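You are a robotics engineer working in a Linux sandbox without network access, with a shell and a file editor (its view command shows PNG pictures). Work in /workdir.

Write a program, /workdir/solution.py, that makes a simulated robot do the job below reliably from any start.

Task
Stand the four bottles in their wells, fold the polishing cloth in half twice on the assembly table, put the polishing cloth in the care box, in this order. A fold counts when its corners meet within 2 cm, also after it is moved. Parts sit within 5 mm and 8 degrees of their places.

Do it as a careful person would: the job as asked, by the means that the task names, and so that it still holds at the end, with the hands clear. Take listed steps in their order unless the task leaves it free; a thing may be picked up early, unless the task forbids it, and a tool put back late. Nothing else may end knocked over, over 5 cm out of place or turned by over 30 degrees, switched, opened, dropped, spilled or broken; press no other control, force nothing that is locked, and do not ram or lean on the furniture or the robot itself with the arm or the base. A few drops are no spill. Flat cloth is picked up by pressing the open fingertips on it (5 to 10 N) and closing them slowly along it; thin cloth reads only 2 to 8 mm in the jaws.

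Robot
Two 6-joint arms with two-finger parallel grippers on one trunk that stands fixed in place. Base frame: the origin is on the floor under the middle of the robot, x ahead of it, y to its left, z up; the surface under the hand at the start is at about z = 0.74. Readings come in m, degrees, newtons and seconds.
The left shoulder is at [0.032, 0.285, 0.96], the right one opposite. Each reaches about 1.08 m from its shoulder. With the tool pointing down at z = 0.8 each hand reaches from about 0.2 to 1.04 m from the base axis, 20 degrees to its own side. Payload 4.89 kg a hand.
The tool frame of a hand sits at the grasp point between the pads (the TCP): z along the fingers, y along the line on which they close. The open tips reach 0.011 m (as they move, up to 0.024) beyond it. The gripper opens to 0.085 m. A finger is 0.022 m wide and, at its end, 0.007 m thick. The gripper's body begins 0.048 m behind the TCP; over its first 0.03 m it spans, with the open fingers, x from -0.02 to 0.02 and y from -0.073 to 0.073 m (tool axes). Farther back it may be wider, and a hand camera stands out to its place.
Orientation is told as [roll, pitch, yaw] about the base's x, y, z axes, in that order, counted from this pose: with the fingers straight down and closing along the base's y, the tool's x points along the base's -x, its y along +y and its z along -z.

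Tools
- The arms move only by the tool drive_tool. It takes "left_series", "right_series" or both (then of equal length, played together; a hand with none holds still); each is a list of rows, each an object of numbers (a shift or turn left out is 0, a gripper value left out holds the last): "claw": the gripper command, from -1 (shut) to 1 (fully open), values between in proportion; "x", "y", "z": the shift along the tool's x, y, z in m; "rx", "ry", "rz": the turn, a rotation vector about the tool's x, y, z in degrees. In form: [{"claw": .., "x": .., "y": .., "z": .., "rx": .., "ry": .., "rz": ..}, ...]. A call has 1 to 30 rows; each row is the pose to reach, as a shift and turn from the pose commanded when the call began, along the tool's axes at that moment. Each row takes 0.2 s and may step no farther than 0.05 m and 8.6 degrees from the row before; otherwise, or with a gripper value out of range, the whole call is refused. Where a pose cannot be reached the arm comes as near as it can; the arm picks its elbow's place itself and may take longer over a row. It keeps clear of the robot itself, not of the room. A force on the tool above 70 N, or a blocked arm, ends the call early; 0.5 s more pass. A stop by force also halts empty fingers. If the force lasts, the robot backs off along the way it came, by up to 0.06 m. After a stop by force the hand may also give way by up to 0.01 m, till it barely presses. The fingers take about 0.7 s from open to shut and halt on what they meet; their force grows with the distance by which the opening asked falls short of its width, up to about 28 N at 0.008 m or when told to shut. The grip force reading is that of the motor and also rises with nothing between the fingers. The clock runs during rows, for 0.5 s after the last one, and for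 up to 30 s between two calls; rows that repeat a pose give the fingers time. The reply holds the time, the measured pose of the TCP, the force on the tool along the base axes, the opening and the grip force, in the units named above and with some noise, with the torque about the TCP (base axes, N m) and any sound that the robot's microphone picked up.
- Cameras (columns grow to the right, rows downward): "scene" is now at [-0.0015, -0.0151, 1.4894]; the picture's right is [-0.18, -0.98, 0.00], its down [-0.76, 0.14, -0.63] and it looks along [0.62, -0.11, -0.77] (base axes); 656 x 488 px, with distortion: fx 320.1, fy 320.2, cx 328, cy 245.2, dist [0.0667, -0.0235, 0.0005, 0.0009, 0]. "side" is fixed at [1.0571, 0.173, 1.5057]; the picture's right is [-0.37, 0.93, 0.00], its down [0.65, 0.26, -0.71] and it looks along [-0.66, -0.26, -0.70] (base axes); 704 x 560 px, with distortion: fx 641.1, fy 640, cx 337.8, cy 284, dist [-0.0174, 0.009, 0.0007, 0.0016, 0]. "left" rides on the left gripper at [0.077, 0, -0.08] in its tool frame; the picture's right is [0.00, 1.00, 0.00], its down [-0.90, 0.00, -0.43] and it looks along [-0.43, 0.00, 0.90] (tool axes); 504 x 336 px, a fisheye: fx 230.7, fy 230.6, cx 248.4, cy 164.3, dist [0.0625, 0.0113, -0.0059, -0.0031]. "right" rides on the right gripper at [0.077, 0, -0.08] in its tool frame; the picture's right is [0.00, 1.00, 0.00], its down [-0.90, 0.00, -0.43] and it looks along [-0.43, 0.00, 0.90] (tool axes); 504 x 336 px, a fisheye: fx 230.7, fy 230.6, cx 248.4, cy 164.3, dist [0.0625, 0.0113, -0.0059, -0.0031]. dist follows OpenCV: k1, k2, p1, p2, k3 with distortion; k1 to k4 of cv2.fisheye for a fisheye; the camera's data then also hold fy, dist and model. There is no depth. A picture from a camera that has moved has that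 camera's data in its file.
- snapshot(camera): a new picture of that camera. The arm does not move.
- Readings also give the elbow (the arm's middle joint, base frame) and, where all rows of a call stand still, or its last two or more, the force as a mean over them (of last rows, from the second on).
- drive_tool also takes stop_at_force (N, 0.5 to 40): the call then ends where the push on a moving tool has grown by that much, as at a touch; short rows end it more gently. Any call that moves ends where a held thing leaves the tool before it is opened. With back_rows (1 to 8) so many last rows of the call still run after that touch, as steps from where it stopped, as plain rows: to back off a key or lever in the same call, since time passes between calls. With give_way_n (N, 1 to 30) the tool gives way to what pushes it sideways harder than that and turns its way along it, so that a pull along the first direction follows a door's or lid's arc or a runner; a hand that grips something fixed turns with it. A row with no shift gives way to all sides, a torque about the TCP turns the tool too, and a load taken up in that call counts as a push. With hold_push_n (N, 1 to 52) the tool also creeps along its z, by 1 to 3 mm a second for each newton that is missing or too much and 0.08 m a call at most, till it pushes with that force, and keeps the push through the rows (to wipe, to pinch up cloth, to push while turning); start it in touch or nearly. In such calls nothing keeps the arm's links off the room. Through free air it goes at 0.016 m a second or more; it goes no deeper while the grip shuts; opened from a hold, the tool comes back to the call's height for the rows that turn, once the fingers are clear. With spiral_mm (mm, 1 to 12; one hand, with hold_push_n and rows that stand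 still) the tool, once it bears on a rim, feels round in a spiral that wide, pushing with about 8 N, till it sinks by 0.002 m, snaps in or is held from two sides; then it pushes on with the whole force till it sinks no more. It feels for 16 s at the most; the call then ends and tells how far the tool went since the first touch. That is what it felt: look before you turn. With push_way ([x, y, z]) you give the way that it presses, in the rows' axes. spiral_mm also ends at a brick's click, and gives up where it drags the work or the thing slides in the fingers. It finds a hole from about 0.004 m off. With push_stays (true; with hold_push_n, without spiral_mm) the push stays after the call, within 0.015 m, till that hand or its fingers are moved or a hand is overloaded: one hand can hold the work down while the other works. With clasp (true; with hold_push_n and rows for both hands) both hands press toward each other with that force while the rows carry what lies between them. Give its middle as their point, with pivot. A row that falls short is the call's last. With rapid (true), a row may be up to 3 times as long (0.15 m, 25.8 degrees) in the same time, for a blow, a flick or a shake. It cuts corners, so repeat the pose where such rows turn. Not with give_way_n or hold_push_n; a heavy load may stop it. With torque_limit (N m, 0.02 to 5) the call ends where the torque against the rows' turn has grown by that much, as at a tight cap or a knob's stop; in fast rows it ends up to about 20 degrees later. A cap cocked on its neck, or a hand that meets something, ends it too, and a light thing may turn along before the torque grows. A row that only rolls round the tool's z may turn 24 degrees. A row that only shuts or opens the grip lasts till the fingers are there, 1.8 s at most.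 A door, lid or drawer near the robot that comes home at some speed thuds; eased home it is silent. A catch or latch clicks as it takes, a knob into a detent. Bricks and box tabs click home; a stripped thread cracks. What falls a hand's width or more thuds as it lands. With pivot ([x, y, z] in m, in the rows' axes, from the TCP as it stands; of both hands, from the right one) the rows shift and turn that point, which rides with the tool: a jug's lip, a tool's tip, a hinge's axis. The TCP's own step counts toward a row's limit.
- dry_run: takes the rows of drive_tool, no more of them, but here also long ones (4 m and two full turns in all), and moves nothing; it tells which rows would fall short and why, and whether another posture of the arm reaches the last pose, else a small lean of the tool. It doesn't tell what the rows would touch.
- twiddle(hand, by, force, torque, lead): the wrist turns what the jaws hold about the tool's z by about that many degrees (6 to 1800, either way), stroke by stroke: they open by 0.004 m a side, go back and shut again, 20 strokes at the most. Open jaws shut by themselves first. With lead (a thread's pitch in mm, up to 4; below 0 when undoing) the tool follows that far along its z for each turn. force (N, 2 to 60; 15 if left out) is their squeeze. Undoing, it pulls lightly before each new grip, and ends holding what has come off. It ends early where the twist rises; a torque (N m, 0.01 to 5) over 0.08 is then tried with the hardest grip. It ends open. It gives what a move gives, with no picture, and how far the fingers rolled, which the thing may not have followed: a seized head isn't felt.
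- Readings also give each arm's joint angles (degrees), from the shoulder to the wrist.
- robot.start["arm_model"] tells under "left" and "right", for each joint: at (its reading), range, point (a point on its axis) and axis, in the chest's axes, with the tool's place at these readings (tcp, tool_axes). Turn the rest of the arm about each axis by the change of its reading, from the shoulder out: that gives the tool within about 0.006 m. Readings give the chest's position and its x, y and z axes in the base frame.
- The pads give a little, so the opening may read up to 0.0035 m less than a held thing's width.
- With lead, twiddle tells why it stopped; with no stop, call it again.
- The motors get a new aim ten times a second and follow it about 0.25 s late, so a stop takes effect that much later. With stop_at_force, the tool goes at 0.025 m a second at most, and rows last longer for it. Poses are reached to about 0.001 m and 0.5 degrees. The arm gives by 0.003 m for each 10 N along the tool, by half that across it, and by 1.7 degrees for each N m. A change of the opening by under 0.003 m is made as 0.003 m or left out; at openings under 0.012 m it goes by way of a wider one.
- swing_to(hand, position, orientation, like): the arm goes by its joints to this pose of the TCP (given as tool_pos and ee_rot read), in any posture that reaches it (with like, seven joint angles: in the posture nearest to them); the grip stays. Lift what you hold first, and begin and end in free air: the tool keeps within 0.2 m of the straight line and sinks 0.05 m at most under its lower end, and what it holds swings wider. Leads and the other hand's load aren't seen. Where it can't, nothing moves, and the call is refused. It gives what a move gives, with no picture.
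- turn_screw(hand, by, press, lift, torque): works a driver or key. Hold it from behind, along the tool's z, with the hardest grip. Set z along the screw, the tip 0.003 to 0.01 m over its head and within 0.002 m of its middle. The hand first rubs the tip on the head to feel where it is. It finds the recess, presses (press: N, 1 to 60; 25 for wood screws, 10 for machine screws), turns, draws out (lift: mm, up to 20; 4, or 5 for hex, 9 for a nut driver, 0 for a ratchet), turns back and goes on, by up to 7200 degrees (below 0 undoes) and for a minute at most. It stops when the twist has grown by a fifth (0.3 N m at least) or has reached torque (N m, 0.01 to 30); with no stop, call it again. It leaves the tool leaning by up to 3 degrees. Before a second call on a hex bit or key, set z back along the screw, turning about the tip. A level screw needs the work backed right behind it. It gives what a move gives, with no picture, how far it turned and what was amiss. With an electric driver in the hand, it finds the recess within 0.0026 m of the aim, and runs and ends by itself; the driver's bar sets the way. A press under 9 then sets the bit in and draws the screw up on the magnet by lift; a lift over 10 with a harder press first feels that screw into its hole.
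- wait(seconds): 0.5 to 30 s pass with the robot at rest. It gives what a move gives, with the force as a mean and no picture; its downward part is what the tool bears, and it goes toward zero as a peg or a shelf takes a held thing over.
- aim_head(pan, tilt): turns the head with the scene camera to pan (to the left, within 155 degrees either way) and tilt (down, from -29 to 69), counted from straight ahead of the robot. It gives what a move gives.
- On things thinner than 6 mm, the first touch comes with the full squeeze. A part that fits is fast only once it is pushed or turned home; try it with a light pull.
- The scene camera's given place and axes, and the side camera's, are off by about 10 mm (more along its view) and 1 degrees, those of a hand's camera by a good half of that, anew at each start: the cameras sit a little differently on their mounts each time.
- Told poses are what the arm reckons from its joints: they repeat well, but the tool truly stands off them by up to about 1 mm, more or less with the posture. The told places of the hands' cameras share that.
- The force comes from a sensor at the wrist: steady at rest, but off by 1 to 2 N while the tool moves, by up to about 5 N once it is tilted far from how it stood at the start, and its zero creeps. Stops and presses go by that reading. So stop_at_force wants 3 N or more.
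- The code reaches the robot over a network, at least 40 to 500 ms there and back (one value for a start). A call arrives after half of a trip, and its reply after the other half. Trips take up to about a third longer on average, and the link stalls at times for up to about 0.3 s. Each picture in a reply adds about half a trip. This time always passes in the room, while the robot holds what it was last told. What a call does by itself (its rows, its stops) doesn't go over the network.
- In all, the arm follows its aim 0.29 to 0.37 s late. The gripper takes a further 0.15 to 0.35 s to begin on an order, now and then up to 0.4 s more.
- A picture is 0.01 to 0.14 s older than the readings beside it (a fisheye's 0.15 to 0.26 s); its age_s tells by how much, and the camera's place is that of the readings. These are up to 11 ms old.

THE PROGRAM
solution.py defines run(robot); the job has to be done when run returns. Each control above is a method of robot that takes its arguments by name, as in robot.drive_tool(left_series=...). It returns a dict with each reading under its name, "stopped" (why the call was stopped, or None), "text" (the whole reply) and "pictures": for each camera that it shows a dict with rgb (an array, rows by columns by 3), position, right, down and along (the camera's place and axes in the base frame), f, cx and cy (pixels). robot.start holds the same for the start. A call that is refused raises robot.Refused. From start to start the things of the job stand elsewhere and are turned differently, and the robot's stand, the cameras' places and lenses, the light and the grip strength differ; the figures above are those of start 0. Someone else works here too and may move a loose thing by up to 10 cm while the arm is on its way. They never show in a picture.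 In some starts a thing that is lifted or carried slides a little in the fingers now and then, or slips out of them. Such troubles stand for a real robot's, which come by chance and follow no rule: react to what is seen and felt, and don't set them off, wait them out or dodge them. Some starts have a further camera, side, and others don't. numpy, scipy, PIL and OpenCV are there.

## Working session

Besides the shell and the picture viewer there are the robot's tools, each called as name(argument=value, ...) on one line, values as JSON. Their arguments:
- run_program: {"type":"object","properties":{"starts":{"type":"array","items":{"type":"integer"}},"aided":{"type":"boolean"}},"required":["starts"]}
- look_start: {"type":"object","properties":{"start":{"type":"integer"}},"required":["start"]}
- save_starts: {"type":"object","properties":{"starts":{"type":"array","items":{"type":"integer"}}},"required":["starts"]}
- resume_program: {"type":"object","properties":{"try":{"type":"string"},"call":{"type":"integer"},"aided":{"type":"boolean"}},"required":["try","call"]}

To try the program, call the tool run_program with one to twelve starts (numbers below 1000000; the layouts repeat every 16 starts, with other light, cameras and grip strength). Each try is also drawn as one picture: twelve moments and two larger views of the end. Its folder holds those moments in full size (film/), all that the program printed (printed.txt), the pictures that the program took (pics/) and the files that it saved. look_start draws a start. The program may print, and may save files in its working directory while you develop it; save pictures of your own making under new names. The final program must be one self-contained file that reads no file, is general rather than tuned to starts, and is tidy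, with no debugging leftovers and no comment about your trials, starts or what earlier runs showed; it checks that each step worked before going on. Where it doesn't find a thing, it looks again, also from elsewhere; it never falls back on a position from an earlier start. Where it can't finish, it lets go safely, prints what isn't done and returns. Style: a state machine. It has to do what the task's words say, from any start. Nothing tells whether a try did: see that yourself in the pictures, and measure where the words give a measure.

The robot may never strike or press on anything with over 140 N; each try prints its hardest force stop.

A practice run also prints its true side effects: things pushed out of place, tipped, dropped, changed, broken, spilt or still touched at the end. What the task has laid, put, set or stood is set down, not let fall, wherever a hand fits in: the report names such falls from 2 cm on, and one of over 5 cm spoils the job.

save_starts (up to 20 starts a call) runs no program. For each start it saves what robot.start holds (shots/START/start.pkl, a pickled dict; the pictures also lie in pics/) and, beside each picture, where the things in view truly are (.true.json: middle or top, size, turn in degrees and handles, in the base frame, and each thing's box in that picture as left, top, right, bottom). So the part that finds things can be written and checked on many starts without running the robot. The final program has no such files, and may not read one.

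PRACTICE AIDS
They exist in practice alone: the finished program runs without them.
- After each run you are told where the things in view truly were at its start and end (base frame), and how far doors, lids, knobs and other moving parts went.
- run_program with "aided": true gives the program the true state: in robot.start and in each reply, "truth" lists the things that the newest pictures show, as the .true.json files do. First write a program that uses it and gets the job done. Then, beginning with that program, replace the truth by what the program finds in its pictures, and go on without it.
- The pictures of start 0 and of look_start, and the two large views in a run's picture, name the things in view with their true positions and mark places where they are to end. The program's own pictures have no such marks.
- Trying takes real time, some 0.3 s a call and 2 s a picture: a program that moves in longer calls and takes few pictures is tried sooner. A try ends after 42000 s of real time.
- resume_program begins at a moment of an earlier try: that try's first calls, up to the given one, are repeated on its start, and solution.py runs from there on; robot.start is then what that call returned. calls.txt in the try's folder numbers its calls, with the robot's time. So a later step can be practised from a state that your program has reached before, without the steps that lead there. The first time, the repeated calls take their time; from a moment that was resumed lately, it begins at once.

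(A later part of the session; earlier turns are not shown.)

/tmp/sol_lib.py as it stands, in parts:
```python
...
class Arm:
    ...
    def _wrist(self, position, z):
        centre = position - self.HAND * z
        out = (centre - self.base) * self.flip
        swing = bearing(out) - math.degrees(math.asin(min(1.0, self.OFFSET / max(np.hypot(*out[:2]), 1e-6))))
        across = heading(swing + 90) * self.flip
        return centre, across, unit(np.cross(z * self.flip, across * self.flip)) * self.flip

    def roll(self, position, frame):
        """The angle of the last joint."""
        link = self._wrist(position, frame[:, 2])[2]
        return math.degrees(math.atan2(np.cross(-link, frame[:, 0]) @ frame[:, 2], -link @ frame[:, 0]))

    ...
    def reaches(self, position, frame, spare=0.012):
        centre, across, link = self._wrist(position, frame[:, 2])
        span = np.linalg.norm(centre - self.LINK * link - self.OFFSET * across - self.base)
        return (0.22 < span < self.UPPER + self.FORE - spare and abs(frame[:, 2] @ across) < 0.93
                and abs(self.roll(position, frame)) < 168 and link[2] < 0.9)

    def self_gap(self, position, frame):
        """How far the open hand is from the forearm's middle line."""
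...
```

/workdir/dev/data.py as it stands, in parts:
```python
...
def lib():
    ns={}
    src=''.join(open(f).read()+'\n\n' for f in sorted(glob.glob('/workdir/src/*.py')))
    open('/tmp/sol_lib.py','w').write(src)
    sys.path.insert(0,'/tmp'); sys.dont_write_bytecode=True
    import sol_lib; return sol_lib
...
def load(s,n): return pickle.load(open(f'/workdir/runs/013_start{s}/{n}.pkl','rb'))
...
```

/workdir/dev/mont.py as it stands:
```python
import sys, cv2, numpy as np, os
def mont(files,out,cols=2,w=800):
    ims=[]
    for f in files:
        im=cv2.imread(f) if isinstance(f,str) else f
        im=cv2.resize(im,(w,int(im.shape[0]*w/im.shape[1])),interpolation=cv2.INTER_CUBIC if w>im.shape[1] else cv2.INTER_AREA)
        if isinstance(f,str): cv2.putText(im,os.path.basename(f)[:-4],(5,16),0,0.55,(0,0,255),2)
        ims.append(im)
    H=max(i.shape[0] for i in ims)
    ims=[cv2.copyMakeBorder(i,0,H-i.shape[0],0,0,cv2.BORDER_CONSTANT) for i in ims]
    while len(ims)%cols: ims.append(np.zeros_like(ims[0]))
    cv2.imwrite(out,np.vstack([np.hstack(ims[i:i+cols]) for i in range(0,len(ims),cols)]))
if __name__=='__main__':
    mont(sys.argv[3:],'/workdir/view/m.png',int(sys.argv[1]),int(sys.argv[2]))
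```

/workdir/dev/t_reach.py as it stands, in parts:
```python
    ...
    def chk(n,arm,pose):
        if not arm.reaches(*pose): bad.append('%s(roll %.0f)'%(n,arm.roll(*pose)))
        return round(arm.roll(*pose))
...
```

```bash
cd /workdir && cat dev/data.py | head -40; cat > dev/t_dry.py <<'E'
import pickle,collections,re,sys
sys.path.insert(0,'dev')
from data import *
L=lib() if callable(lib) else lib
d=pickle.load(open('runs/066_start42/dry.pkl','rb'))
R=L.RIGHT
import numpy as np
kinds=collections.Counter()
for p,f,path,t in d:
    if 'every row' in t: kinds['ok']+=1; continue
    m=re.search(r'\(row (\d+): ([^;]*);',t)
    kinds[re.sub(r'\d+','N',m.group(2)) if m else t[:80]]+=1
print(kinds)
ok=[]
for p,f,path,t in d:
    if 'every row' in t:
        ok.append((R.self_gap(p,f),*R._wrist(p,f[:,2])[0]))
    else:
        m=re.search(r'\(row (\d+): ([^;]*);',t)
        if not m: print(t);continue
        i=int(m.group(1))-1
        q,g=path[i]
        c,ac,link=R._wrist(q,g[:,2])
        print('%d/%d'%(i+1,len(path)),'gap %.3f'%R.self_gap(q,g),'p',q.round(2),'c',c.round(2),'z',g[:,2].round(2),'link',link.round(2),'roll %.0f'%R.roll(q,g),'zx %.2f'%(g[:,2]@ac),R.reaches(q,g),t[t.index('(row'):][:110])
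ok=np.array(ok); print(np.sort(ok[:,0])[:40].round(3)); print(np.sort(ok[:,1])[:40].round(2))
E
python3 dev/t_dry.py
```

```text
import pickle,glob,sys,os,numpy as np,cv2
sys.path.insert(0,'/workdir/dev')
from mont import mont
np.set_printoptions(precision=4,suppress=True,linewidth=220)
def lib():
    ns={}
    src=''.join(open(f).read()+'\n\n' for f in sorted(glob.glob('/workdir/src/*.py')))
    open('/tmp/sol_lib.py','w').write(src)
    sys.path.insert(0,'/tmp'); sys.dont_write_bytecode=True
    import sol_lib; return sol_lib
STARTS=[17,20,21,22,23,26,27,28,29,30,31]
def load(s,n): return pickle.load(open(f'/workdir/runs/013_start{s}/{n}.pkl','rb'))
def tr(t,name,key='centre'):
    for x in t:
        if x['name'].startswith(name) and key in x: return x
def show(ims,cols=2,w=800): mont(ims,'/workdir/view/m.png',cols,w)
def fixes(S):
    f='/tmp/fixes.pkl'
    if not os.path.exists(f): pickle.dump({(s,h):S.calibrate_mount(load(s,'a_'+h)[0]) for s in STARTS+[19] for h in('left','right')},open(f,'wb'))
    return pickle.load(open(f,'rb'))
def shot(S,F,s,n,cache={}):
    h=n.split('_')[1]; p,t,l=load(s,n)
    if (s,h) not in cache: cache[s,h]=S.wood_tint(load(s,'a_'+h)[0])
    return S.Shot(p,F[s,h],cache[s,h],l[h+'_gripper_width'])
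def alltruth(s):
    T={}
    for n in('a_scene','a_left','a_right'):
        for x in load(s,n)[1]: T[x['name']+('_top' if 'top' in x else '')]=x
    return T
def rload(run,n):
    f=glob.glob(f'/workdir/runs/{run}/p{n:03d}_*.pkl')[0]; return (f.split('_')[-1][:-4],)+pickle.load(open(f,'rb'))
def rshot(S,run,n,tool=False):
    h,p,t,l,F,T=rload(run,n); F,T=rload(run,max(n,3))[4:]; return S.Shot(S.in_tool_frame(p) if tool else p,F[h],T[h],l[h+'_gripper_width']),t,l
def overlay(S,sh,bottles=(),k=3,mask=True):
    im=sh.rgb.astype(np.uint8)[...,::-1].copy()
    if mask: im[sh.known<0.5,0]=np.minimum(im[sh.known<0.5,0].astype(int)+50,255)
    im=cv2.resize(im,None,fx=k,fy=k,interpolation=cv2.INTER_CUBIC)
    for b in bottles:
        P,N=S.contour(b,sh.lens.place)
        for u in (sh.lens.project(b.foot+P)+0.5)*k-0.5: cv2.circle(im,tuple(int(round(v)) for v in u),2,(0,0,255),-1)
Counter({'ok': 379, "the arm would meet the robot's body": 33, 'joint N at its end (N is at the shoulder)': 25, 'the arm would meet the other arm': 13})
7/7 gap 0.109 p [ 0.37 -0.21  0.83] c [ 0.27 -0.11  1.03] z [ 0.41 -0.42 -0.81] link [0.81 0.58 0.11] roll -153 zx -0.58 True (row 7: joint 6 at its end (1 is at the shoulder); short by 0.003 m and 24.0 degrees; another posture of the a
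4/4 gap 0.065 p [0.45 0.17 0.78] c [0.23 0.22 0.87] z [ 0.91 -0.21 -0.35] link [0.37 0.77 0.52] roll 87 zx -0.91 True (row 4: the arm would meet the robot's body; short by 0.04 m and 8.0 degrees; no clear posture reaches the las
8/8 gap 0.075 p [0.75 0.1  0.81] c [0.56 0.21 0.91] z [ 0.79 -0.47 -0.4 ] link [0.61 0.56 0.56] roll -150 zx -0.88 True (row 8: the arm would meet the robot's body; short by 0.038 m and 13.0 degrees; another posture of the arm rea
3/3 gap 0.133 p [0.28 0.13 0.77] c [0.24 0.24 0.98] z [ 0.17 -0.47 -0.86] link [ 0.41  0.83 -0.38] roll 107 zx -0.36 True (row 3: the arm would meet the other arm; short by 0.004 m and 0.0 degrees; no clear posture reaches the last 
3/3 gap 0.097 p [ 0.26 -0.26  0.78] c [ 0.19 -0.1   0.94] z [ 0.31 -0.68 -0.66] link [ 0.62  0.67 -0.4 ] roll 71 zx -0.69 True (row 3: the arm would meet the robot's body; short by 0.009 m and 1.0 degrees; no clear posture reaches the la
5/5 gap 0.038 p [0.33 0.1  0.79] c [0.11 0.11 0.88] z [ 0.92 -0.02 -0.38] link [0.26 0.77 0.59] roll -48 zx -0.88 True (row 5: the arm would meet the robot's body; short by 0.036 m and 8.0 degrees; no clear posture reaches the la
8/9 gap 0.071 p [0.4  0.03 0.83] c [0.25 0.16 0.97] z [ 0.63 -0.52 -0.57] link [ 0.49  0.84 -0.23] roll -133 zx -0.81 True (row 8: joint 6 at its end (1 is at the shoulder); short by 0.006 m and 34.0 degrees; no clear posture reaches
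3/3 gap 0.064 p [0.36 0.16 0.81] c [0.17 0.25 0.93] z [ 0.76 -0.39 -0.51] link [ 0.34  0.92 -0.19] roll 54 zx -0.85 True (row 3: the arm would meet the other arm; short by 0.068 m and 9.0 degrees; no clear posture reaches the last 
5/5 gap 0.075 p [0.42 0.1  0.76] c [0.21 0.03 0.85] z [ 0.88  0.27 -0.38] link [0.26 0.39 0.88] roll -55 zx -0.59 True (row 5: the arm would meet the robot's body; short by 0.064 m and 13.0 degrees; another posture of the arm rea
3/3 gap 0.101 p [0.41 0.18 0.88] c [0.26 0.29 1.02] z [ 0.65 -0.47 -0.59] link [ 0.41  0.88 -0.24] roll 95 zx -0.79 True (row 3: the arm would meet the other arm; short by 0.004 m and 0.0 degrees; no clear posture reaches the last 
7/7 gap 0.175 p [ 0.41 -0.07  0.78] c [ 0.45 -0.04  1.02] z [-0.16 -0.11 -0.98] link [ 0.85  0.5  -0.19] roll -157 zx -0.01 True (row 7: joint 6 at its end (1 is at the shoulder); short by 0.005 m and 28.0 degrees; another posture of the a
4/4 gap 0.093 p [0.35 0.1  0.79] c [0.25 0.3  0.89] z [ 0.42 -0.81 -0.41] link [ 0.25  0.53 -0.81] roll 0 zx -0.72 True (row 4: the arm would meet the other arm; short by 0.032 m and 8.0 degrees; no clear posture reaches the last 
7/7 gap 0.049 p [0.42 0.11 0.82] c [0.27 0.28 0.9 ] z [ 0.63 -0.69 -0.36] link [ 0.33  0.66 -0.68] roll -53 zx -0.87 True (row 7: the arm would meet the other arm; short by 0.007 m and 3.0 degrees; no clear posture reaches the last 
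3/3 gap 0.108 p [0.25 0.11 0.77] c [0.08 0.04 0.92] z [ 0.73  0.29 -0.62] link [0.24 0.74 0.63] roll 65 zx -0.60 True (row 3: the arm would meet the robot's body; short by 0.065 m and 6.0 degrees; no clear posture reaches the la
8/8 gap 0.223 p [0.27 0.07 0.82] c [ 0.2  -0.14  0.91] z [ 0.28  0.87 -0.41] link [0.36 0.3  0.88] roll -135 zx 0.49 True (row 8: joint 6 at its end (1 is at the shoulder); short by 0.008 m and 35.0 degrees; another posture of the a
8/8 gap 0.121 p [0.76 0.15 0.87] c [0.62 0.2  1.06] z [ 0.56 -0.22 -0.8 ] link [0.73 0.59 0.34] roll -165 zx -0.53 True (row 8: joint 6 at its end (1 is at the shoulder); short by 0.003 m and 17.0 degrees; another posture of the a
4/4 gap 0.103 p [0.29 0.18 0.77] c [0.18 0.35 0.89] z [ 0.43 -0.74 -0.52] link [ 0.21  0.65 -0.73] roll 25 zx -0.64 True (row 4: the arm would meet the other arm; short by 0.117 m and 18.0 degrees; no clear posture reaches the last
7/8 gap 0.167 p [0.29 0.06 0.79] c [0.27 0.05 1.04] z [ 0.1   0.02 -0.99] link [0.61 0.78 0.08] roll -133 zx -0.07 True (row 7: joint 6 at its end (1 is at the shoulder); short by 0.011 m and 49.0 degrees; another posture of the a
4/4 gap 0.077 p [ 0.29 -0.51  0.86] c [ 0.38 -0.31  0.97] z [-0.35 -0.82 -0.46] link [ 0.85 -0.06 -0.53] roll 79 zx -0.84 True (row 4: the arm would meet the robot's body; short by 0.004 m and 1.0 degrees; no clear posture reaches the la
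7/7 gap 0.207 p [ 0.5  -0.51  0.87] c [ 0.47 -0.62  1.09] z [ 0.11  0.43 -0.9 ] link [ 0.73 -0.65 -0.23] roll 153 zx 0.39 True (row 7: joint 6 at its end (1 is at the shoulder); short by 0.005 m and 31.0 degrees; another posture of the a
7/7 gap 0.055 p [ 0.36 -0.23  0.84] c [ 0.18 -0.1   0.93] z [ 0.76 -0.54 -0.36] link [0.64 0.72 0.27] roll -130 zx -0.93 True (row 7: the arm would meet the robot's body; short by 0.025 m and 22.0 degrees; no clear posture reaches the l
6/6 gap 0.087 p [0.36 0.19 0.77] c [0.23 0.29 0.95] z [ 0.53 -0.4  -0.74] link [ 0.39  0.9  -0.21] roll -73 zx -0.65 True (row 6: the arm would meet the other arm; short by 0.049 m and 13.0 degrees; no clear posture reaches the last
7/8 gap 0.185 p [ 0.32 -0.    0.89] c [ 0.21 -0.12  1.07] z [ 0.44  0.51 -0.74] link [0.57 0.48 0.67] roll -142 zx 0.10 True (row 7: joint 6 at its end (1 is at the shoulder); short by 0.007 m and 35.0 degrees; another posture of the a
7/7 gap 0.128 p [0.35 0.06 0.79] c [0.26 0.1  1.01] z [ 0.38 -0.16 -0.91] link [0.56 0.82 0.08] roll -140 zx -0.40 True (row 7: joint 6 at its end (1 is at the shoulder); short by 0.008 m and 39.0 degrees; another posture of the a
8/9 gap 0.062 p [0.61 0.12 0.82] c [0.47 0.28 0.93] z [ 0.56 -0.69 -0.46] link [ 0.59  0.72 -0.38] roll -115 zx -0.87 True (row 8: the arm would meet the robot's body; short by 0.026 m and 13.0 degrees; no clear posture reaches the l
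8/8 gap 0.067 p [0.43 0.07 0.78] c [0.28 0.24 0.88] z [ 0.59 -0.7  -0.4 ] link [ 0.39  0.69 -0.62] roll -108 zx -0.86 True (row 8: joint 6 at its end (1 is at the shoulder); short by 0.007 m and 42.0 degrees; no clear posture reaches
4/4 gap 0.058 p [ 0.46 -0.36  0.78] c [ 0.34 -0.17  0.87] z [ 0.5  -0.8  -0.35] link [0.84 0.34 0.42] roll 36 zx -0.92 True (row 4: the arm would meet the robot's body; short by 0.012 m and 4.0 degrees; no clear posture reaches the la
4/4 gap 0.206 p [0.29 0.05 0.82] c [ 0.18 -0.14  0.92] z [ 0.43  0.78 -0.45] link [0.35 0.31 0.88] roll -1 zx 0.30 True (row 4: the arm would meet the robot's body; short by 0.026 m and 6.0 degrees; no clear posture reaches the la
4/4 gap 0.095 p [0.32 0.1  0.84] c [0.15 0.22 0.96] z [ 0.7  -0.5  -0.51] link [ 0.3   0.86 -0.42] roll 13 zx -0.83 True (row 4: the arm would meet the other arm; short by 0.057 m and 14.0 degrees; no clear posture reaches the last
7/7 gap 0.103 p [0.34 0.09 0.81] c [0.12 0.01 0.9 ] z [ 0.88  0.32 -0.36] link [0.2  0.43 0.88] roll -110 zx -0.65 True (row 7: the arm would meet the robot's body; short by 0.048 m and 16.0 degrees; no clear posture reaches the l
7/11 gap 0.245 p [ 0.39 -0.45  0.86] c [ 0.26 -0.56  1.04] z [ 0.54  0.44 -0.71] link [ 0.37 -0.89 -0.27] roll 69 zx 0.67 False (row 7: the arm would meet the robot's body; short by 0.007 m and 5.0 degrees; another posture of the arm reac
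4/4 gap 0.039 p [ 0.45 -0.18  0.82] c [ 0.23 -0.11  0.9 ] z [ 0.88 -0.31 -0.36] link [0.46 0.38 0.8 ] roll -39 zx -0.80 True (row 4: the arm would meet the robot's body; short by 0.013 m and 4.0 degrees; no clear posture reaches the la
3/3 gap 0.060 p [ 0.42 -0.52  0.91] c [ 0.5  -0.31  0.99] z [-0.34 -0.88 -0.33] link [ 0.74 -0.03 -0.67] roll 48 zx -0.89 True (row 3: the arm would meet the robot's body; short by 0.036 m and 8.0 degrees; no clear posture reaches the la
5/6 gap 0.058 p [0.33 0.1  0.85] c [0.19 0.19 1.02] z [ 0.6  -0.38 -0.71] link [ 0.4   0.91 -0.15] roll -50 zx -0.70 True (row 5: the arm would meet the other arm; short by 0.011 m and 3.0 degrees; no clear posture reaches the last 
7/7 gap 0.125 p [0.31 0.   0.77] c [0.25 0.1  0.98] z [ 0.27 -0.4  -0.88] link [ 0.54  0.82 -0.21] roll -127 zx -0.44 True (row 7: joint 6 at its end (1 is at the shoulder); short by 0.01 m and 52.0 degrees; another posture of the ar
7/7 gap 0.096 p [0.44 0.15 0.94] c [0.3  0.23 1.13] z [ 0.55 -0.34 -0.76] link [ 0.52  0.86 -0.  ] roll -130 zx -0.65 True (row 7: joint 6 at its end (1 is at the shoulder); short by 0.009 m and 43.0 degrees; another posture of the a
8/9 gap 0.066 p [ 0.41 -0.16  0.87] c [ 0.28 -0.01  1.  ] z [ 0.56 -0.64 -0.53] link [ 0.68  0.71 -0.14] roll -129 zx -0.84 True (row 8: the arm would meet the robot's body; short by 0.007 m and 7.0 degrees; no clear posture reaches the la
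8/8 gap 0.075 p [0.51 0.02 0.8 ] c [0.29 0.11 0.88] z [ 0.87 -0.38 -0.31] link [0.49 0.66 0.57] roll -155 zx -0.93 True (row 8: the arm would meet the robot's body; short by 0.042 m and 343.0 degrees; another posture of the arm re
7/8 gap 0.140 p [0.34 0.12 0.84] c [0.27 0.14 1.07] z [ 0.31 -0.07 -0.95] link [0.54 0.84 0.11] roll -137 zx -0.30 True (row 7: joint 6 at its end (1 is at the shoulder); short by 0.009 m and 43.0 degrees; another posture of the a
8/8 gap 0.082 p [0.34 0.08 0.84] c [0.19 0.2  1.  ] z [ 0.59 -0.49 -0.64] link [ 0.38  0.87 -0.32] roll -131 zx -0.74 True (row 8: joint 6 at its end (1 is at the shoulder); short by 0.007 m and 38.0 degrees; no clear posture reaches
8/8 gap 0.062 p [ 0.37 -0.36  0.9 ] c [ 0.32 -0.14  1.  ] z [ 0.18 -0.89 -0.42] link [ 0.76  0.4  -0.52] roll -130 zx -0.87 True (row 8: the arm would meet the robot's body; short by 0.027 m and 28.0 degrees; no clear posture reaches the l
6/6 gap 0.099 p [0.38 0.09 0.77] c [0.23 0.21 0.93] z [ 0.59 -0.46 -0.66] link [ 0.44  0.87 -0.22] roll -85 zx -0.74 True (row 6: the arm would meet the other arm; short by 0.003 m and 1.0 degrees; no clear posture reaches the last 
4/4 gap 0.089 p [0.25 0.08 0.79] c [0.07 0.12 0.93] z [ 0.78 -0.2  -0.59] link [ 0.24  0.97 -0.01] roll 5 zx -0.81 True (row 4: the arm would meet the robot's body; short by 0.025 m and 5.0 degrees; no clear posture reaches the la
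3/3 gap 0.070 p [0.25 0.19 0.82] c [0.05 0.18 0.96] z [ 0.84  0.05 -0.54] link [0.18 0.92 0.36] roll 57 zx -0.82 True (row 3: the arm would meet the robot's body; short by 0.01 m and 1.0 degrees; no clear posture reaches the las
8/8 gap 0.089 p [ 0.35 -0.29  0.76] c [ 0.27 -0.13  0.93] z [ 0.34 -0.64 -0.69] link [ 0.84  0.54 -0.09] roll -148 zx -0.73 True (row 8: the arm would meet the robot's body; short by 0.018 m and 152.0 degrees; another posture of the arm re
5/5 gap 0.069 p [ 0.89 -0.06  0.9 ] c [0.72 0.08 0.99] z [ 0.71 -0.59 -0.38] link [0.66 0.35 0.67] roll 75 zx -0.86 True (row 5: the arm would meet the robot's body; short by 0.016 m and 5.0 degrees; no clear posture reaches the la
7/8 gap 0.129 p [0.37 0.04 0.8 ] c [0.28 0.07 1.02] z [ 0.39 -0.13 -0.91] link [0.61 0.78 0.15] roll -137 zx -0.39 True (row 7: joint 6 at its end (1 is at the shoulder); short by 0.008 m and 42.0 degrees; another posture of the a
7/8 gap 0.130 p [0.32 0.1  0.8 ] c [0.29 0.24 1.  ] z [ 0.12 -0.58 -0.81] link [ 0.44  0.76 -0.48] roll -134 zx -0.39 True (row 7: joint 6 at its end (1 is at the shoulder); short by 0.01 m and 47.0 degrees; no clear posture reaches 
8/8 gap 0.070 p [ 0.49 -0.04  0.82] c [0.36 0.11 0.95] z [ 0.54 -0.63 -0.55] link [ 0.65  0.73 -0.2 ] roll -136 zx -0.83 True (row 8: joint 6 at its end (1 is at the shoulder); short by 0.004 m and 30.0 degrees; no clear posture reaches
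4/4 gap 0.094 p [0.43 0.14 0.79] c [0.21 0.09 0.88] z [ 0.9   0.21 -0.39] link [0.27 0.45 0.85] roll 53 zx -0.66 True (row 4: the arm would meet the robot's body; short by 0.043 m and 8.0 degrees; no clear posture reaches the la
6/6 gap 0.109 p [ 0.43 -0.03  0.77] c [ 0.21 -0.06  0.89] z [ 0.88  0.1  -0.47] link [0.38 0.43 0.82] roll -105 zx -0.59 True (row 6: the arm would meet the robot's body; short by 0.034 m and 14.0 degrees; no clear posture reaches the l
4/4 gap 0.063 p [ 0.35 -0.02  0.82] c [ 0.12 -0.    0.9 ] z [ 0.95 -0.05 -0.31] link [0.28 0.59 0.76] roll 70 zx -0.88 True (row 4: the arm would meet the robot's body; short by 0.03 m and 8.0 degrees; no clear posture reaches the las
8/8 gap 0.098 p [ 0.37 -0.22  0.8 ] c [ 0.29 -0.07  0.98] z [ 0.32 -0.6  -0.73] link [ 0.77  0.62 -0.17] roll -153 zx -0.67 True (row 8: joint 6 at its end (1 is at the shoulder); short by 0.003 m and 23.0 degrees; another posture of the a
7/7 gap 0.105 p [0.33 0.05 0.85] c [0.22 0.23 0.96] z [ 0.45 -0.76 -0.47] link [ 0.28  0.63 -0.73] roll -93 zx -0.72 True (row 7: the arm would meet the other arm; short by 0.029 m and 15.0 degrees; no clear posture reaches the last
3/3 gap 0.062 p [ 0.39 -0.19  0.82] c [ 0.24 -0.03  0.92] z [ 0.61 -0.67 -0.42] link [ 0.65  0.73 -0.21] roll 44 zx -0.90 True (row 3: the arm would meet the robot's body; short by 0.026 m and 8.0 degrees; no clear posture reaches the la
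4/4 gap 0.067 p [0.42 0.15 0.84] c [0.26 0.28 0.96] z [ 0.67 -0.52 -0.53] link [ 0.42  0.85 -0.32] roll -6 zx -0.83 True (row 4: the arm would meet the other arm; short by 0.02 m and 5.0 degrees; no clear posture reaches the last p
3/3 gap 0.059 p [ 0.44 -0.14  0.8 ] c [0.28 0.02 0.9 ] z [ 0.65 -0.64 -0.41] link [ 0.67  0.74 -0.08] roll 46 zx -0.91 True (row 3: the arm would meet the robot's body; short by 0.03 m and 8.0 degrees; no clear posture reaches the las
3/3 gap 0.129 p [0.26 0.05 0.78] c [0.22 0.22 0.93] z [ 0.16 -0.74 -0.65] link [ 0.31  0.67 -0.68] roll 15 zx -0.46 True (row 3: the arm would meet the other arm; short by 0.018 m and 3.0 degrees; no clear posture reaches the last 
4/4 gap 0.104 p [0.34 0.16 0.77] c [0.13 0.11 0.88] z [ 0.86  0.2  -0.46] link [0.25 0.64 0.73] roll 88 zx -0.74 True (row 4: the arm would meet the robot's body; short by 0.056 m and 10.0 degrees; no clear posture reaches the l
8/9 gap 0.068 p [ 0.48 -0.06  0.8 ] c [0.32 0.08 0.93] z [ 0.65 -0.56 -0.5 ] link [ 0.65  0.76 -0.02] roll -141 zx -0.86 True (row 8: joint 6 at its end (1 is at the shoulder); short by 0.004 m and 26.0 degrees; another posture of the a
7/7 gap 0.130 p [0.37 0.01 0.84] c [0.28 0.04 1.06] z [ 0.41 -0.13 -0.9 ] link [0.62 0.76 0.17] roll -149 zx -0.40 True (row 7: joint 6 at its end (1 is at the shoulder); short by 0.006 m and 31.0 degrees; another posture of the a
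3/3 gap 0.108 p [0.28 0.11 0.78] c [0.09 0.07 0.93] z [ 0.77  0.17 -0.62] link [0.27 0.79 0.55] roll 97 zx -0.68 True (row 3: the arm would meet the robot's body; short by 0.03 m and 4.0 degrees; no clear posture reaches the las
8/8 gap 0.111 p [ 0.61 -0.33  0.82] c [ 0.75 -0.15  0.9 ] z [-0.59 -0.73 -0.33] link [ 0.41  0.08 -0.91] roll -161 zx -0.60 True (row 8: joint 6 at its end (1 is at the shoulder); short by 0.002 m and 23.0 degrees; another posture of the a
4/4 gap 0.049 p [ 0.38 -0.21  0.79] c [ 0.15 -0.18  0.87] z [ 0.94 -0.1  -0.34] link [0.35 0.29 0.89] roll 47 zx -0.67 True (row 4: the arm would meet the robot's body; short by 0.044 m and 14.0 degrees; another posture of the arm rea
4/4 gap 0.118 p [ 0.45 -0.04  0.77] c [ 0.25 -0.05  0.91] z [ 0.83  0.08 -0.55] link [0.46 0.46 0.76] roll 100 zx -0.53 True (row 4: the arm would meet the robot's body; short by 0.009 m and 3.0 degrees; no clear posture reaches the la
7/7 gap 0.080 p [0.53 0.17 0.94] c [0.36 0.24 1.1 ] z [ 0.72 -0.28 -0.63] link [0.54 0.79 0.27] roll -132 zx -0.76 True (row 7: joint 6 at its end (1 is at the shoulder); short by 0.008 m and 40.0 degrees; another posture of the a
8/9 gap 0.078 p [0.5  0.02 0.94] c [0.37 0.16 1.09] z [ 0.54 -0.58 -0.61] link [ 0.62  0.76 -0.18] roll -141 zx -0.78 True (row 8: joint 6 at its end (1 is at the shoulder); short by 0.004 m and 29.0 degrees; another posture of the a
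8/8 gap 0.102 p [ 0.36 -0.12  0.85] c [ 0.19 -0.07  1.01] z [ 0.7  -0.24 -0.67] link [0.59 0.72 0.36] roll -163 zx -0.70 True (row 8: joint 6 at its end (1 is at the shoulder); short by 0.002 m and 15.0 degrees; another posture of the a
5/5 gap 0.157 p [ 0.39 -0.1   0.77] c [ 0.21 -0.19  0.91] z [ 0.73  0.37 -0.58] link [0.5  0.29 0.82] roll 134 zx -0.05 True (row 5: the arm would meet the robot's body; short by 0.023 m and 8.0 degrees; no clear posture reaches the la
5/5 gap 0.035 p [ 0.36 -0.23  0.79] c [ 0.15 -0.13  0.86] z [ 0.86 -0.38 -0.33] link [0.5  0.55 0.67] roll 117 zx -0.90 True (row 5: the arm would meet the robot's body; short by 0.038 m and 17.0 degrees; no clear posture reaches the l
8/9 gap 0.086 p [0.39 0.1  0.94] c [0.27 0.25 1.1 ] z [ 0.49 -0.59 -0.64] link [ 0.43  0.8  -0.42] roll -130 zx -0.71 True (row 8: joint 6 at its end (1 is at the shoulder); short by 0.007 m and 40.0 degrees; another posture of the a
[0.025 0.028 0.033 0.038 0.046 0.047 0.048 0.048 0.05  0.051 0.052 0.053 0.056 0.057 0.057 0.059 0.062 0.062 0.065 0.065 0.066 0.068 0.068 0.069 0.069 0.07  0.07  0.07  0.07  0.071 0.071 0.072 0.073 0.073 0.074 0.075
 0.075 0.075 0.075 0.075]
[0.11 0.12 0.12 0.13 0.14 0.14 0.14 0.15 0.15 0.15 0.15 0.16 0.16 0.16 0.16 0.16 0.17 0.17 0.17 0.18 0.18 0.18 0.18 0.18 0.19 0.19 0.19 0.19 0.19 0.19 0.2  0.2  0.2  0.2  0.2  0.2  0.21 0.21 0.21 0.21]
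```

```bash
cd /workdir && cat > dev/t_dry2.py <<'E'
import pickle,collections,re,sys
sys.path.insert(0,'dev')
from data import *
L=lib()
d=pickle.load(open('runs/066_start42/dry.pkl','rb'))
R=L.RIGHT
def feat(q,g):
    c,ac,link=R._wrist(q,g[:,2]); k=c-0.1*link; e=k-0.127*ac
    return [R.self_gap(q,g), g[:,2]@ac, min(np.hypot(*v[:2]) for v in (c,k,e)), min(v[0] for v in (c,k,e) if abs(v[1])<0.3) if any(abs(v[1])<0.3 for v in (c,k,e)) else 1, link[2], np.linalg.norm(e-R.base), R.roll(q,g)]
ok=[];bad=[]
for p,f,path,t in d:
    if 'every row' in t: ok.append(feat(p,f))
    elif "robot's body" in t.split(';')[0]:
        m=re.search(r'\(row (\d+): ([^;]*); short by ([\d.]+) m',t)
        q,g=path[int(m.group(1))-1]
        if R.reaches(q,g): bad.append(feat(q,g)+[float(m.group(3))])
ok=np.array(ok);bad=np.array(bad)
print('gap zx rad minx linkz span roll short');print(bad[np.argsort(bad[:,2])].round(3))
print(ok[np.argsort(ok[:,2])][:25].round(3))
print(ok[np.argsort(ok[:,1])][:30].round(3))
E
python3 dev/t_dry2.py; cat src/70_plan.py
```

```text
gap zx rad minx linkz span roll short
[[   0.089   -0.808    0.049    0.041   -0.007    0.431    5.495    0.025]
 [   0.108   -0.604    0.062    0.053    0.631    0.38    65.498    0.065]
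 [   0.108   -0.676    0.064    0.063    0.55     0.397   96.7      0.03 ]
 [   0.038   -0.881    0.087    0.081    0.587    0.456  -47.883    0.036]
 [   0.07    -0.815    0.093    0.03     0.358    0.495   57.382    0.01 ]
 [   0.103   -0.653    0.108    0.104    0.881    0.401 -109.904    0.048]
 [   0.063   -0.878    0.111    0.091    0.757    0.362   70.368    0.03 ]
 [   0.104   -0.736    0.113    0.104    0.729    0.474   88.193    0.056]
 [   0.075   -0.587    0.183    0.183    0.883    0.457  -55.493    0.064]
 [   0.094   -0.663    0.192    0.187    0.854    0.49    52.723    0.043]
 [   0.035   -0.898    0.2      0.098    0.673    0.256  117.003    0.038]
 [   0.109   -0.595    0.201    0.175    0.816    0.352 -105.001    0.034]
 [   0.062   -0.904    0.202    0.175   -0.213    0.315   43.623    0.026]
 [   0.055   -0.926    0.203    0.114    0.27     0.23  -129.796    0.025]
 [   0.097   -0.694    0.206    0.123   -0.402    0.231   71.332    0.009]
 [   0.066   -0.844    0.224    0.209   -0.144    0.351 -128.611    0.007]
 [   0.059   -0.911    0.225    0.218   -0.08     0.378   46.108    0.03 ]
 [   0.118   -0.531    0.226    0.202    0.759    0.351  100.152    0.009]
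 [   0.206    0.296    0.226    0.146    0.883    0.259   -1.165    0.026]
 [   0.049   -0.67     0.237    0.119    0.89     0.253   47.046    0.044]
 [   0.039   -0.801    0.239    0.189    0.804    0.307  -39.133    0.013]
 [   0.065   -0.912    0.241    0.193    0.515    0.583   86.713    0.04 ]
 [   0.075   -0.926    0.249    0.245    0.57     0.505 -154.573    0.042]
 [   0.089   -0.726    0.264    0.186   -0.089    0.234 -147.675    0.018]
 [   0.157   -0.05     0.268    0.16     0.816    0.231  134.076    0.023]
 [   0.062   -0.874    0.304    0.245   -0.518    0.289 -129.505    0.027]
 [   0.058   -0.923    0.325    0.252    0.423    0.292   36.378    0.012]
 [   0.077   -0.837    0.424    1.      -0.531    0.231   79.45     0.004]
 [   0.062   -0.869    0.464    0.412   -0.377    0.713 -115.48     0.026]
 [   0.075   -0.88     0.519    0.496    0.555    0.718 -150.239    0.038]
 [   0.06    -0.892    0.526    1.      -0.671    0.374   47.93     0.036]
 [   0.069   -0.858    0.654    0.652    0.667    0.743   74.932    0.016]]
[[   0.065   -0.752    0.099    0.081    0.339    0.464  -17.536]
 [   0.089   -0.747    0.104    0.077   -0.086    0.339   27.317]
 [   0.114   -0.63     0.108    0.108   -0.273    0.413   94.911]
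 [   0.07    -0.642    0.116    0.112    0.186    0.374  -58.291]
 [   0.097   -0.622    0.12     0.076    0.121    0.31   145.254]
 [   0.08    -0.873    0.12     0.112   -0.599    0.449   92.333]
 [   0.056   -0.913    0.121    0.102    0.593    0.48   -64.198]
 [   0.074   -0.909    0.122    0.095   -0.309    0.325   28.744]
 [   0.109   -0.32     0.124    0.118    0.514    0.37   -57.979]
 [   0.102   -0.657    0.129    0.104    0.594    0.323   23.684]
 [   0.086   -0.68     0.132    0.132    0.127    0.403  -11.992]
 [   0.112   -0.53     0.135    0.12     0.373    0.469   36.821]
 [   0.062   -0.824    0.136    0.125    0.509    0.463  -61.856]
 [   0.088   -0.844    0.137    0.131    0.451    0.45   -79.056]
 [   0.127   -0.391    0.14     0.119    0.339    0.481  -11.693]
 [   0.113   -0.578    0.146    0.143   -0.391    0.449   67.474]
 [   0.081   -0.746    0.15     0.15     0.229    0.4    127.806]
 [   0.028   -0.901    0.155    0.129   -0.528    0.495  -19.758]
 [   0.096   -0.784    0.156    0.153   -0.502    0.444   88.374]
 [   0.107   -0.553    0.157    0.13     0.162    0.317  119.191]
 [   0.079   -0.761    0.159    0.135    0.234    0.322 -128.777]
 [   0.127   -0.555    0.16     0.153    0.123    0.46   -95.992]
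 [   0.075   -0.66     0.163    0.098    0.421    0.252  -22.695]
 [   0.176   -0.018    0.165    0.163    0.736    0.395   59.483]
 [   0.162   -0.113    0.167    0.159    0.287    0.363   48.232]]
[[   0.084   -0.92     0.63     0.617    0.002    0.773  -72.722]
 [   0.053   -0.916    0.311    0.245   -0.595    0.266  149.89 ]
 [   0.056   -0.913    0.121    0.102    0.593    0.48   -64.198]
 [   0.074   -0.909    0.122    0.095   -0.309    0.325   28.744]
 [   0.07    -0.908    0.884    1.       0.162    0.765  121.161]
 [   0.048   -0.907    0.567    0.511   -0.329    0.798  -51.101]
 [   0.073   -0.906    0.438    0.399    0.508    0.42   112.774]
 [   0.025   -0.903    0.237    0.232   -0.364    0.394  -22.676]
 [   0.028   -0.901    0.155    0.129   -0.528    0.495  -19.758]
 [   0.05    -0.898    0.692    0.69     0.653    0.716  -52.817]
 [   0.065   -0.892    0.362    0.356    0.057    0.564  128.34 ]
 [   0.083   -0.891    0.496    0.445    0.532    0.441   17.899]
 [   0.069   -0.884    0.766    0.741   -0.178    0.712    4.045]
 [   0.068   -0.883    0.191    0.108    0.481    0.239   31.846]
 [   0.081   -0.875    0.195    0.145   -0.572    0.303  -86.441]
 [   0.08    -0.873    0.12     0.112   -0.599    0.449   92.333]
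 [   0.062   -0.872    0.385    0.384    0.764    0.568   65.959]
 [   0.046   -0.864    0.826    0.772   -0.334    0.713  -51.627]
 [   0.085   -0.864    0.48     1.      -0.506    0.274  -84.897]
 [   0.082   -0.864    0.423    0.401   -0.499    0.438  -88.161]
 [   0.033   -0.859    0.38     0.321   -0.193    0.663  -25.827]
 [   0.073   -0.847    0.661    0.658   -0.039    0.755  122.648]
 [   0.038   -0.845    0.26     0.215    0.003    0.29   -24.332]
 [   0.088   -0.844    0.137    0.131    0.451    0.45   -79.056]
 [   0.07    -0.844    0.551    0.514   -0.449    0.764   39.819]
 [   0.083   -0.841    0.319    0.208    0.379    0.225   87.077]
 [   0.078   -0.834    0.625    1.       0.623    0.476 -100.095]
 [   0.091   -0.833    0.419    0.419    0.202    0.544   93.514]
 [   0.07    -0.83     0.716    1.      -0.592    0.573  128.946]
 [   0.062   -0.824    0.136    0.125    0.509    0.463  -61.856]]
# ---------------------------------------------------------------- planning around things

CRUISE = 0.94


def to_tool(bottle, pose):
    return bottle.moved(pose[1].T, -pose[1].T @ pose[0])


def from_tool(held, pose):
    return held.moved(pose[1], pose[0])


def pose_for(held, frame, foot):
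    """The tool pose, in this frame, that puts a held bottle's foot at that place."""
    return foot - frame @ held.foot, frame


def within_reach(arm, position, frame):
    """This pose or, if the arm doesn't reach it, the nearest one at its height that it does."""
    out = (position - arm.base) * [1, 1, 0]
    for _ in range(30):
        if arm.reaches(position, frame, spare=0.02):
            break
        position = position + 0.02 * unit(out) * (1 if np.linalg.norm(out) < 0.4 else -1)
    return position, frame


def clearance(room, arm, pose, width, skip=None, load=None, cloth=True):
    """The least room that the hand, the wrist and a held bottle have in this pose."""
    position, frame = pose
    fingers = position + finger_points(round(width, 3)) @ frame.T
    body = np.vstack([position + HAND_BODY @ frame.T, arm.links(position, frame)])
    gaps = [room.distance(fingers, skip).min(), room.distance(body, skip).min() - 0.002,
            fingers[:, 2].min() - TABLE + 0.006, body[:, 2].min() - TABLE - 0.004]
    if cloth:
        gaps += [room.over(room.cloth, fingers).min(), room.over(room.cloth, body).min() + 0.012]
    if load is not None:
        points = from_tool(load, pose).place(np.vstack([load.kind.body[::3], load.kind.cap[::3]]))
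        gaps += [room.distance(points, skip).min(), room.over(room.cloth, points).min(), points[:, 2].min() - TABLE]
    return min(gaps)


def route(room, arm, start, goal, width, load=None, gap=0.018):
    """Waypoints (up, across, down) that keep clear of things; None if there are none.

    A bottle is carried as low as can be. An empty hand crosses above any bottle, wherever that may be put."""
    skip = None if load is None else load.kind
    low = min(start[0][2], goal[0][2])
    heights = np.arange(low, max(1.1, low + 0.01), 0.02)
    for height in heights if load is not None else sorted(heights, key=lambda z: (z < CRUISE - 0.02, abs(z - CRUISE))):
        a, b = [(at(p, max(p[2], height)), frame) for p, frame in (start, goal)]
        way, rows = between(arm, a, b, 0.025, 12.0)
        poses = [way(s) for s in np.linspace(0, 1, rows + 1)]
        if all(arm.reaches(*pose, spare=0.003) for pose in poses[1:]) and \
                all(clearance(room, arm, pose, width, skip, load) > gap for pose in poses[::-1]):
            return [pose for pose, end in ((a, start), (b, goal)) if pose[0][2] > end[0][2] + 1e-6] + [goal]
    return None


class Grasp:
    """A way to take a bottle; slant is the angle between the fingers' direction and the bottle's axis."""

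    def __init__(self, bottle, pose, width, slant, merit):
        self.pose, self.width, self.slant, self.merit = pose, width, slant, merit
        self.held = to_tool(bottle, pose)


def grasp_pose(room, bottle, frame, height):
    """The tool pose in this frame whose fingers cross the axis at that height, tips clear of what is under them."""
    position = bottle.along(height)
    tips = finger_points(round(2 * bottle.kind.radius, 3)) @ frame.T
    floor = bottle.place(bottle.kind.body)[:, 2].min()
    floor = max(TABLE, floor - 0.012) if floor < TABLE + 0.007 else floor
    short = max(0.0, floor + 0.0035 - (position[2] + tips[:, 2].min()))
    return position - frame[:, 2] * short / max(-frame[2, 2], 0.3), frame


def grasps(room, bottle):
    """The ways to take this bottle that are in reach and clear of things, the best first."""
    kind, found = bottle.kind, []
    top_hold = max(kind.height - 0.038, 0.058)
    if bottle.tilt < 45:
        sides = [unit(np.cross(bottle.axis, heading(a))) for a in range(0, 360, 15)]
        options = [(0, top_hold, 0.03), (25, top_hold, 0.0), (40, top_hold - 0.005, -0.01)]
    else:
        sides = [sign * unit(np.cross(bottle.axis, UP)) for sign in (1, -1)]
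        options = [(slant, share * kind.height, worth - 0.01 * abs(share - 0.5))
                   for slant, worth in ((50, 0.03), (45, 0.029), (57, 0.028), (65, 0.024), (90, 0.0), (110, -0.01),
                                        (130, -0.02))
                   for share in (0.3, 0.4, 0.5, 0.6, 0.69, 0.77)
                   if (slant >= 90 or share > 0.35) and share * kind.height < kind.height - 0.024]
    for slant, height, worth in options:
        if bottle.tilt < 45 and slant and any(g.merit > 0.033 for g in found):
            break
        for side in sides:
            toward = np.cross(side, bottle.axis)
            toward *= -1 if bottle.tilt >= 45 and toward[2] > 0 else 1
            z = toward * math.sin(math.radians(slant)) - bottle.axis * math.cos(math.radians(slant))
            pose = grasp_pose(room, bottle, np.column_stack([np.cross(side, z), side, z]), height)
            if not (RIGHT.reaches(*pose) and RIGHT.reaches(pose[0] + 0.07 * UP, pose[1], spare=0.004)):
                continue
            body = pose[0] + HAND_BODY @ pose[1].T
            if bottle.distance(body).min() < 0.004:
                continue
            for gap in (0.011, 0.006):
                width = min(OPEN, 2 * kind.radius + 2 * gap)
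                room_left = min(clearance(room, RIGHT, (pose[0] + lift * UP, pose[1]), width, kind) for lift in (0, 0.03))
                if room_left > 0.002:
                    merit = worth + min(room_left, gap) - 2e-5 * abs(abs(RIGHT.roll(*pose)) - 60)
                    found.append(Grasp(bottle, pose, width, slant, merit))
    return sorted(found, key=lambda g: -g.merit)


def slides(room, bottle):
    """The ways to slide a lying bottle with the fingertips astride its back, as (cost, tool pose, shift)."""
    kind, width = bottle.kind, 1.5 * bottle.kind.radius
    position = bottle.along(0.42 * kind.height) + (0.66 * kind.radius + tip_reach(width)) * UP
    frames = [frame for frame in (down_frame(bottle.axis), down_frame(-bottle.axis))
              if RIGHT.reaches(position, frame) and clearance(room, RIGHT, (position, frame), width, kind) > 0.001]
    skin = bottle.place(np.vstack([drum(kind.radius, (0.0, kind.height - CAP_HEIGHT), 0.012, 12), kind.cap]))
    inland = ndimage.distance_transform_edt(room.table) * room.grid.cell
    least_gap = min(room.distance(skin, kind).min(), 0.004) - 0.0015
    found = []
    for shift in np.array([reach * turn(UP, a) @ frames[0][:, 0] for reach in (0.03, 0.06, 0.09)
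                           for a in range(0, 360, 30)] if frames else []):
        swept = skin + np.linspace(0.1, 1, 10)[:, None, None] * shift
        pushed = room.at(room.cloth, swept).max()
        if room.distance(swept, kind).min() > least_gap and pushed < 0.045 and RIGHT.reaches(position + shift, frames[0]) \
                and room.at(inland, bottle.middle + shift) > 0.055:
            found.append((0.05 * np.linalg.norm(shift) + 0.2 * pushed, (position, frames[0]), shift))
    return found


def best_slide(room, kinds):
    """The slide of one of these bottles after which one of them is best taken: its kind, tool pose and shift."""
    best = -np.inf, None
    for kind in kinds:
        bottle = room.bottles[kind.name]
        for cost, pose, shift in slides(room, bottle) if bottle.tilt > 45 else []:
            room.bottles[kind.name] = bottle.moved(np.eye(3), shift)
            merit = max([grasp.merit for other in kinds for grasp in grasps(room, room.bottles[other.name])], default=-np.inf)
            if merit - cost > best[0]:
                best = merit - cost, (kind, pose, shift)
        room.bottles[kind.name] = bottle
    return best[1]


def frames_for(held, frame, axis, step):
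    """Tool frames that lay the held bottle along the axis, turned about the upright in steps."""
    swung = turn_onto(frame @ held.axis, axis) @ frame
    return [turn(UP, a) @ swung for a in np.arange(0, 360, step)]


def free_spots(room, kind, near, reach):
    """Places on the table or the board with this much room around them, the nearest first."""
    points = room.grid.points(TABLE)[::5, ::5]
    inland = ndimage.distance_transform_edt(room.table & (room.cloth == 0) & (room.clutter == 0))[::5, ::5]
    board = room.board.off_board(points)
    points[..., 2] = np.where(board < 0, BOARD_TOP, TABLE)
    good = (inland * room.grid.cell > reach + 0.02) & (room.box.outside(points) > reach + 0.025)
    good &= (board > reach + 0.008) | (board < -reach - 0.008)
    span = np.linalg.norm((points - RIGHT.base)[..., :2], axis=-1)
    good &= (span > 0.4) & (span < 0.83)
    for other in room.others(kind):
        good &= other.distance(points + 0.015 * UP) > reach + 0.035
    spots = points[good]
    return spots[np.argsort(np.linalg.norm(spots - at(near, TABLE), axis=1))]


def upright_place(room, held, pose):
    """A tool pose that stands the held bottle on a free spot; None if there is none."""
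    kind, best = held.kind, (-np.inf, None)
    frames = frames_for(held, pose[1], UP, 20)
    for count, spot in enumerate(free_spots(room, kind, pose[0], kind.radius)[:150]):
        if best[1] is not None and count >= 20:
            break
        for frame in frames:
            goal = pose_for(held, frame, spot)
            cost = 0.04 * np.linalg.norm(goal[0] - pose[0]) + 1e-4 * abs(RIGHT.roll(*goal) - RIGHT.roll(*pose))
            if 0.025 - cost > best[0] and RIGHT.reaches(*goal, spare=0.03) and \
                    RIGHT.reaches(goal[0] + 0.1 * UP - 0.05 * frame[:, 2], frame):
                room_left = clearance(room, RIGHT, goal, OPEN, kind)
                if room_left > 0.008 and min(room_left, 0.025) - cost > best[0]:
                    best = min(room_left, 0.025) - cost, goal
    return best[1]


def lying_place(room, held, pose):
    """A tool pose that lays the held bottle down where it can be taken at a slant and stood up."""
    kind = held.kind
    frames = frames_for(held, pose[1], unit(pose[1] @ held.axis * [1, 1, 0]), 30)
    frames.sort(key=lambda frame: angle_between_frames(frame, pose[1]))
    for spot in free_spots(room, kind, pose[0], kind.height / 2)[:60:2]:
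        for frame in frames:
            axis = frame @ held.axis
            laid = Bottle(kind, spot + kind.radius * UP - axis * kind.height / 2, axis)
            goal = pose_for(held, frame, laid.foot)
            if RIGHT.reaches(*goal, spare=0.03) and clearance(room, RIGHT, goal, 2 * kind.radius + 0.02, kind) > 0.004:
                again = next(iter(grasps(room, laid)), None)
                if again and again.slant < 60 and again.merit > 0.033 and upright_place(room, again.held, again.pose):
                    return goal
    return None


def well_frame(room, held, pose):
    """The tool frame in which the held bottle goes into its well with the most room for the hand."""
    best, width = (0.001, None), 2 * held.kind.radius + 0.01
    for frame in frames_for(held, pose[1], UP, 10):
        goal = pose_for(held, frame, room.box.well(held.kind))
        if RIGHT.reaches(*goal) and RIGHT.reaches(goal[0] + 0.14 * UP, frame):
            merit = min(clearance(room, RIGHT, goal, width, held.kind), 0.012)
            merit += 0.002 * abs(frame[:, 1] @ room.box.axes[:, 0]) - 5e-6 * abs(RIGHT.roll(*goal) - RIGHT.roll(*pose))
            if merit > best[0]:
                best = merit, frame
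    return best[1]
```

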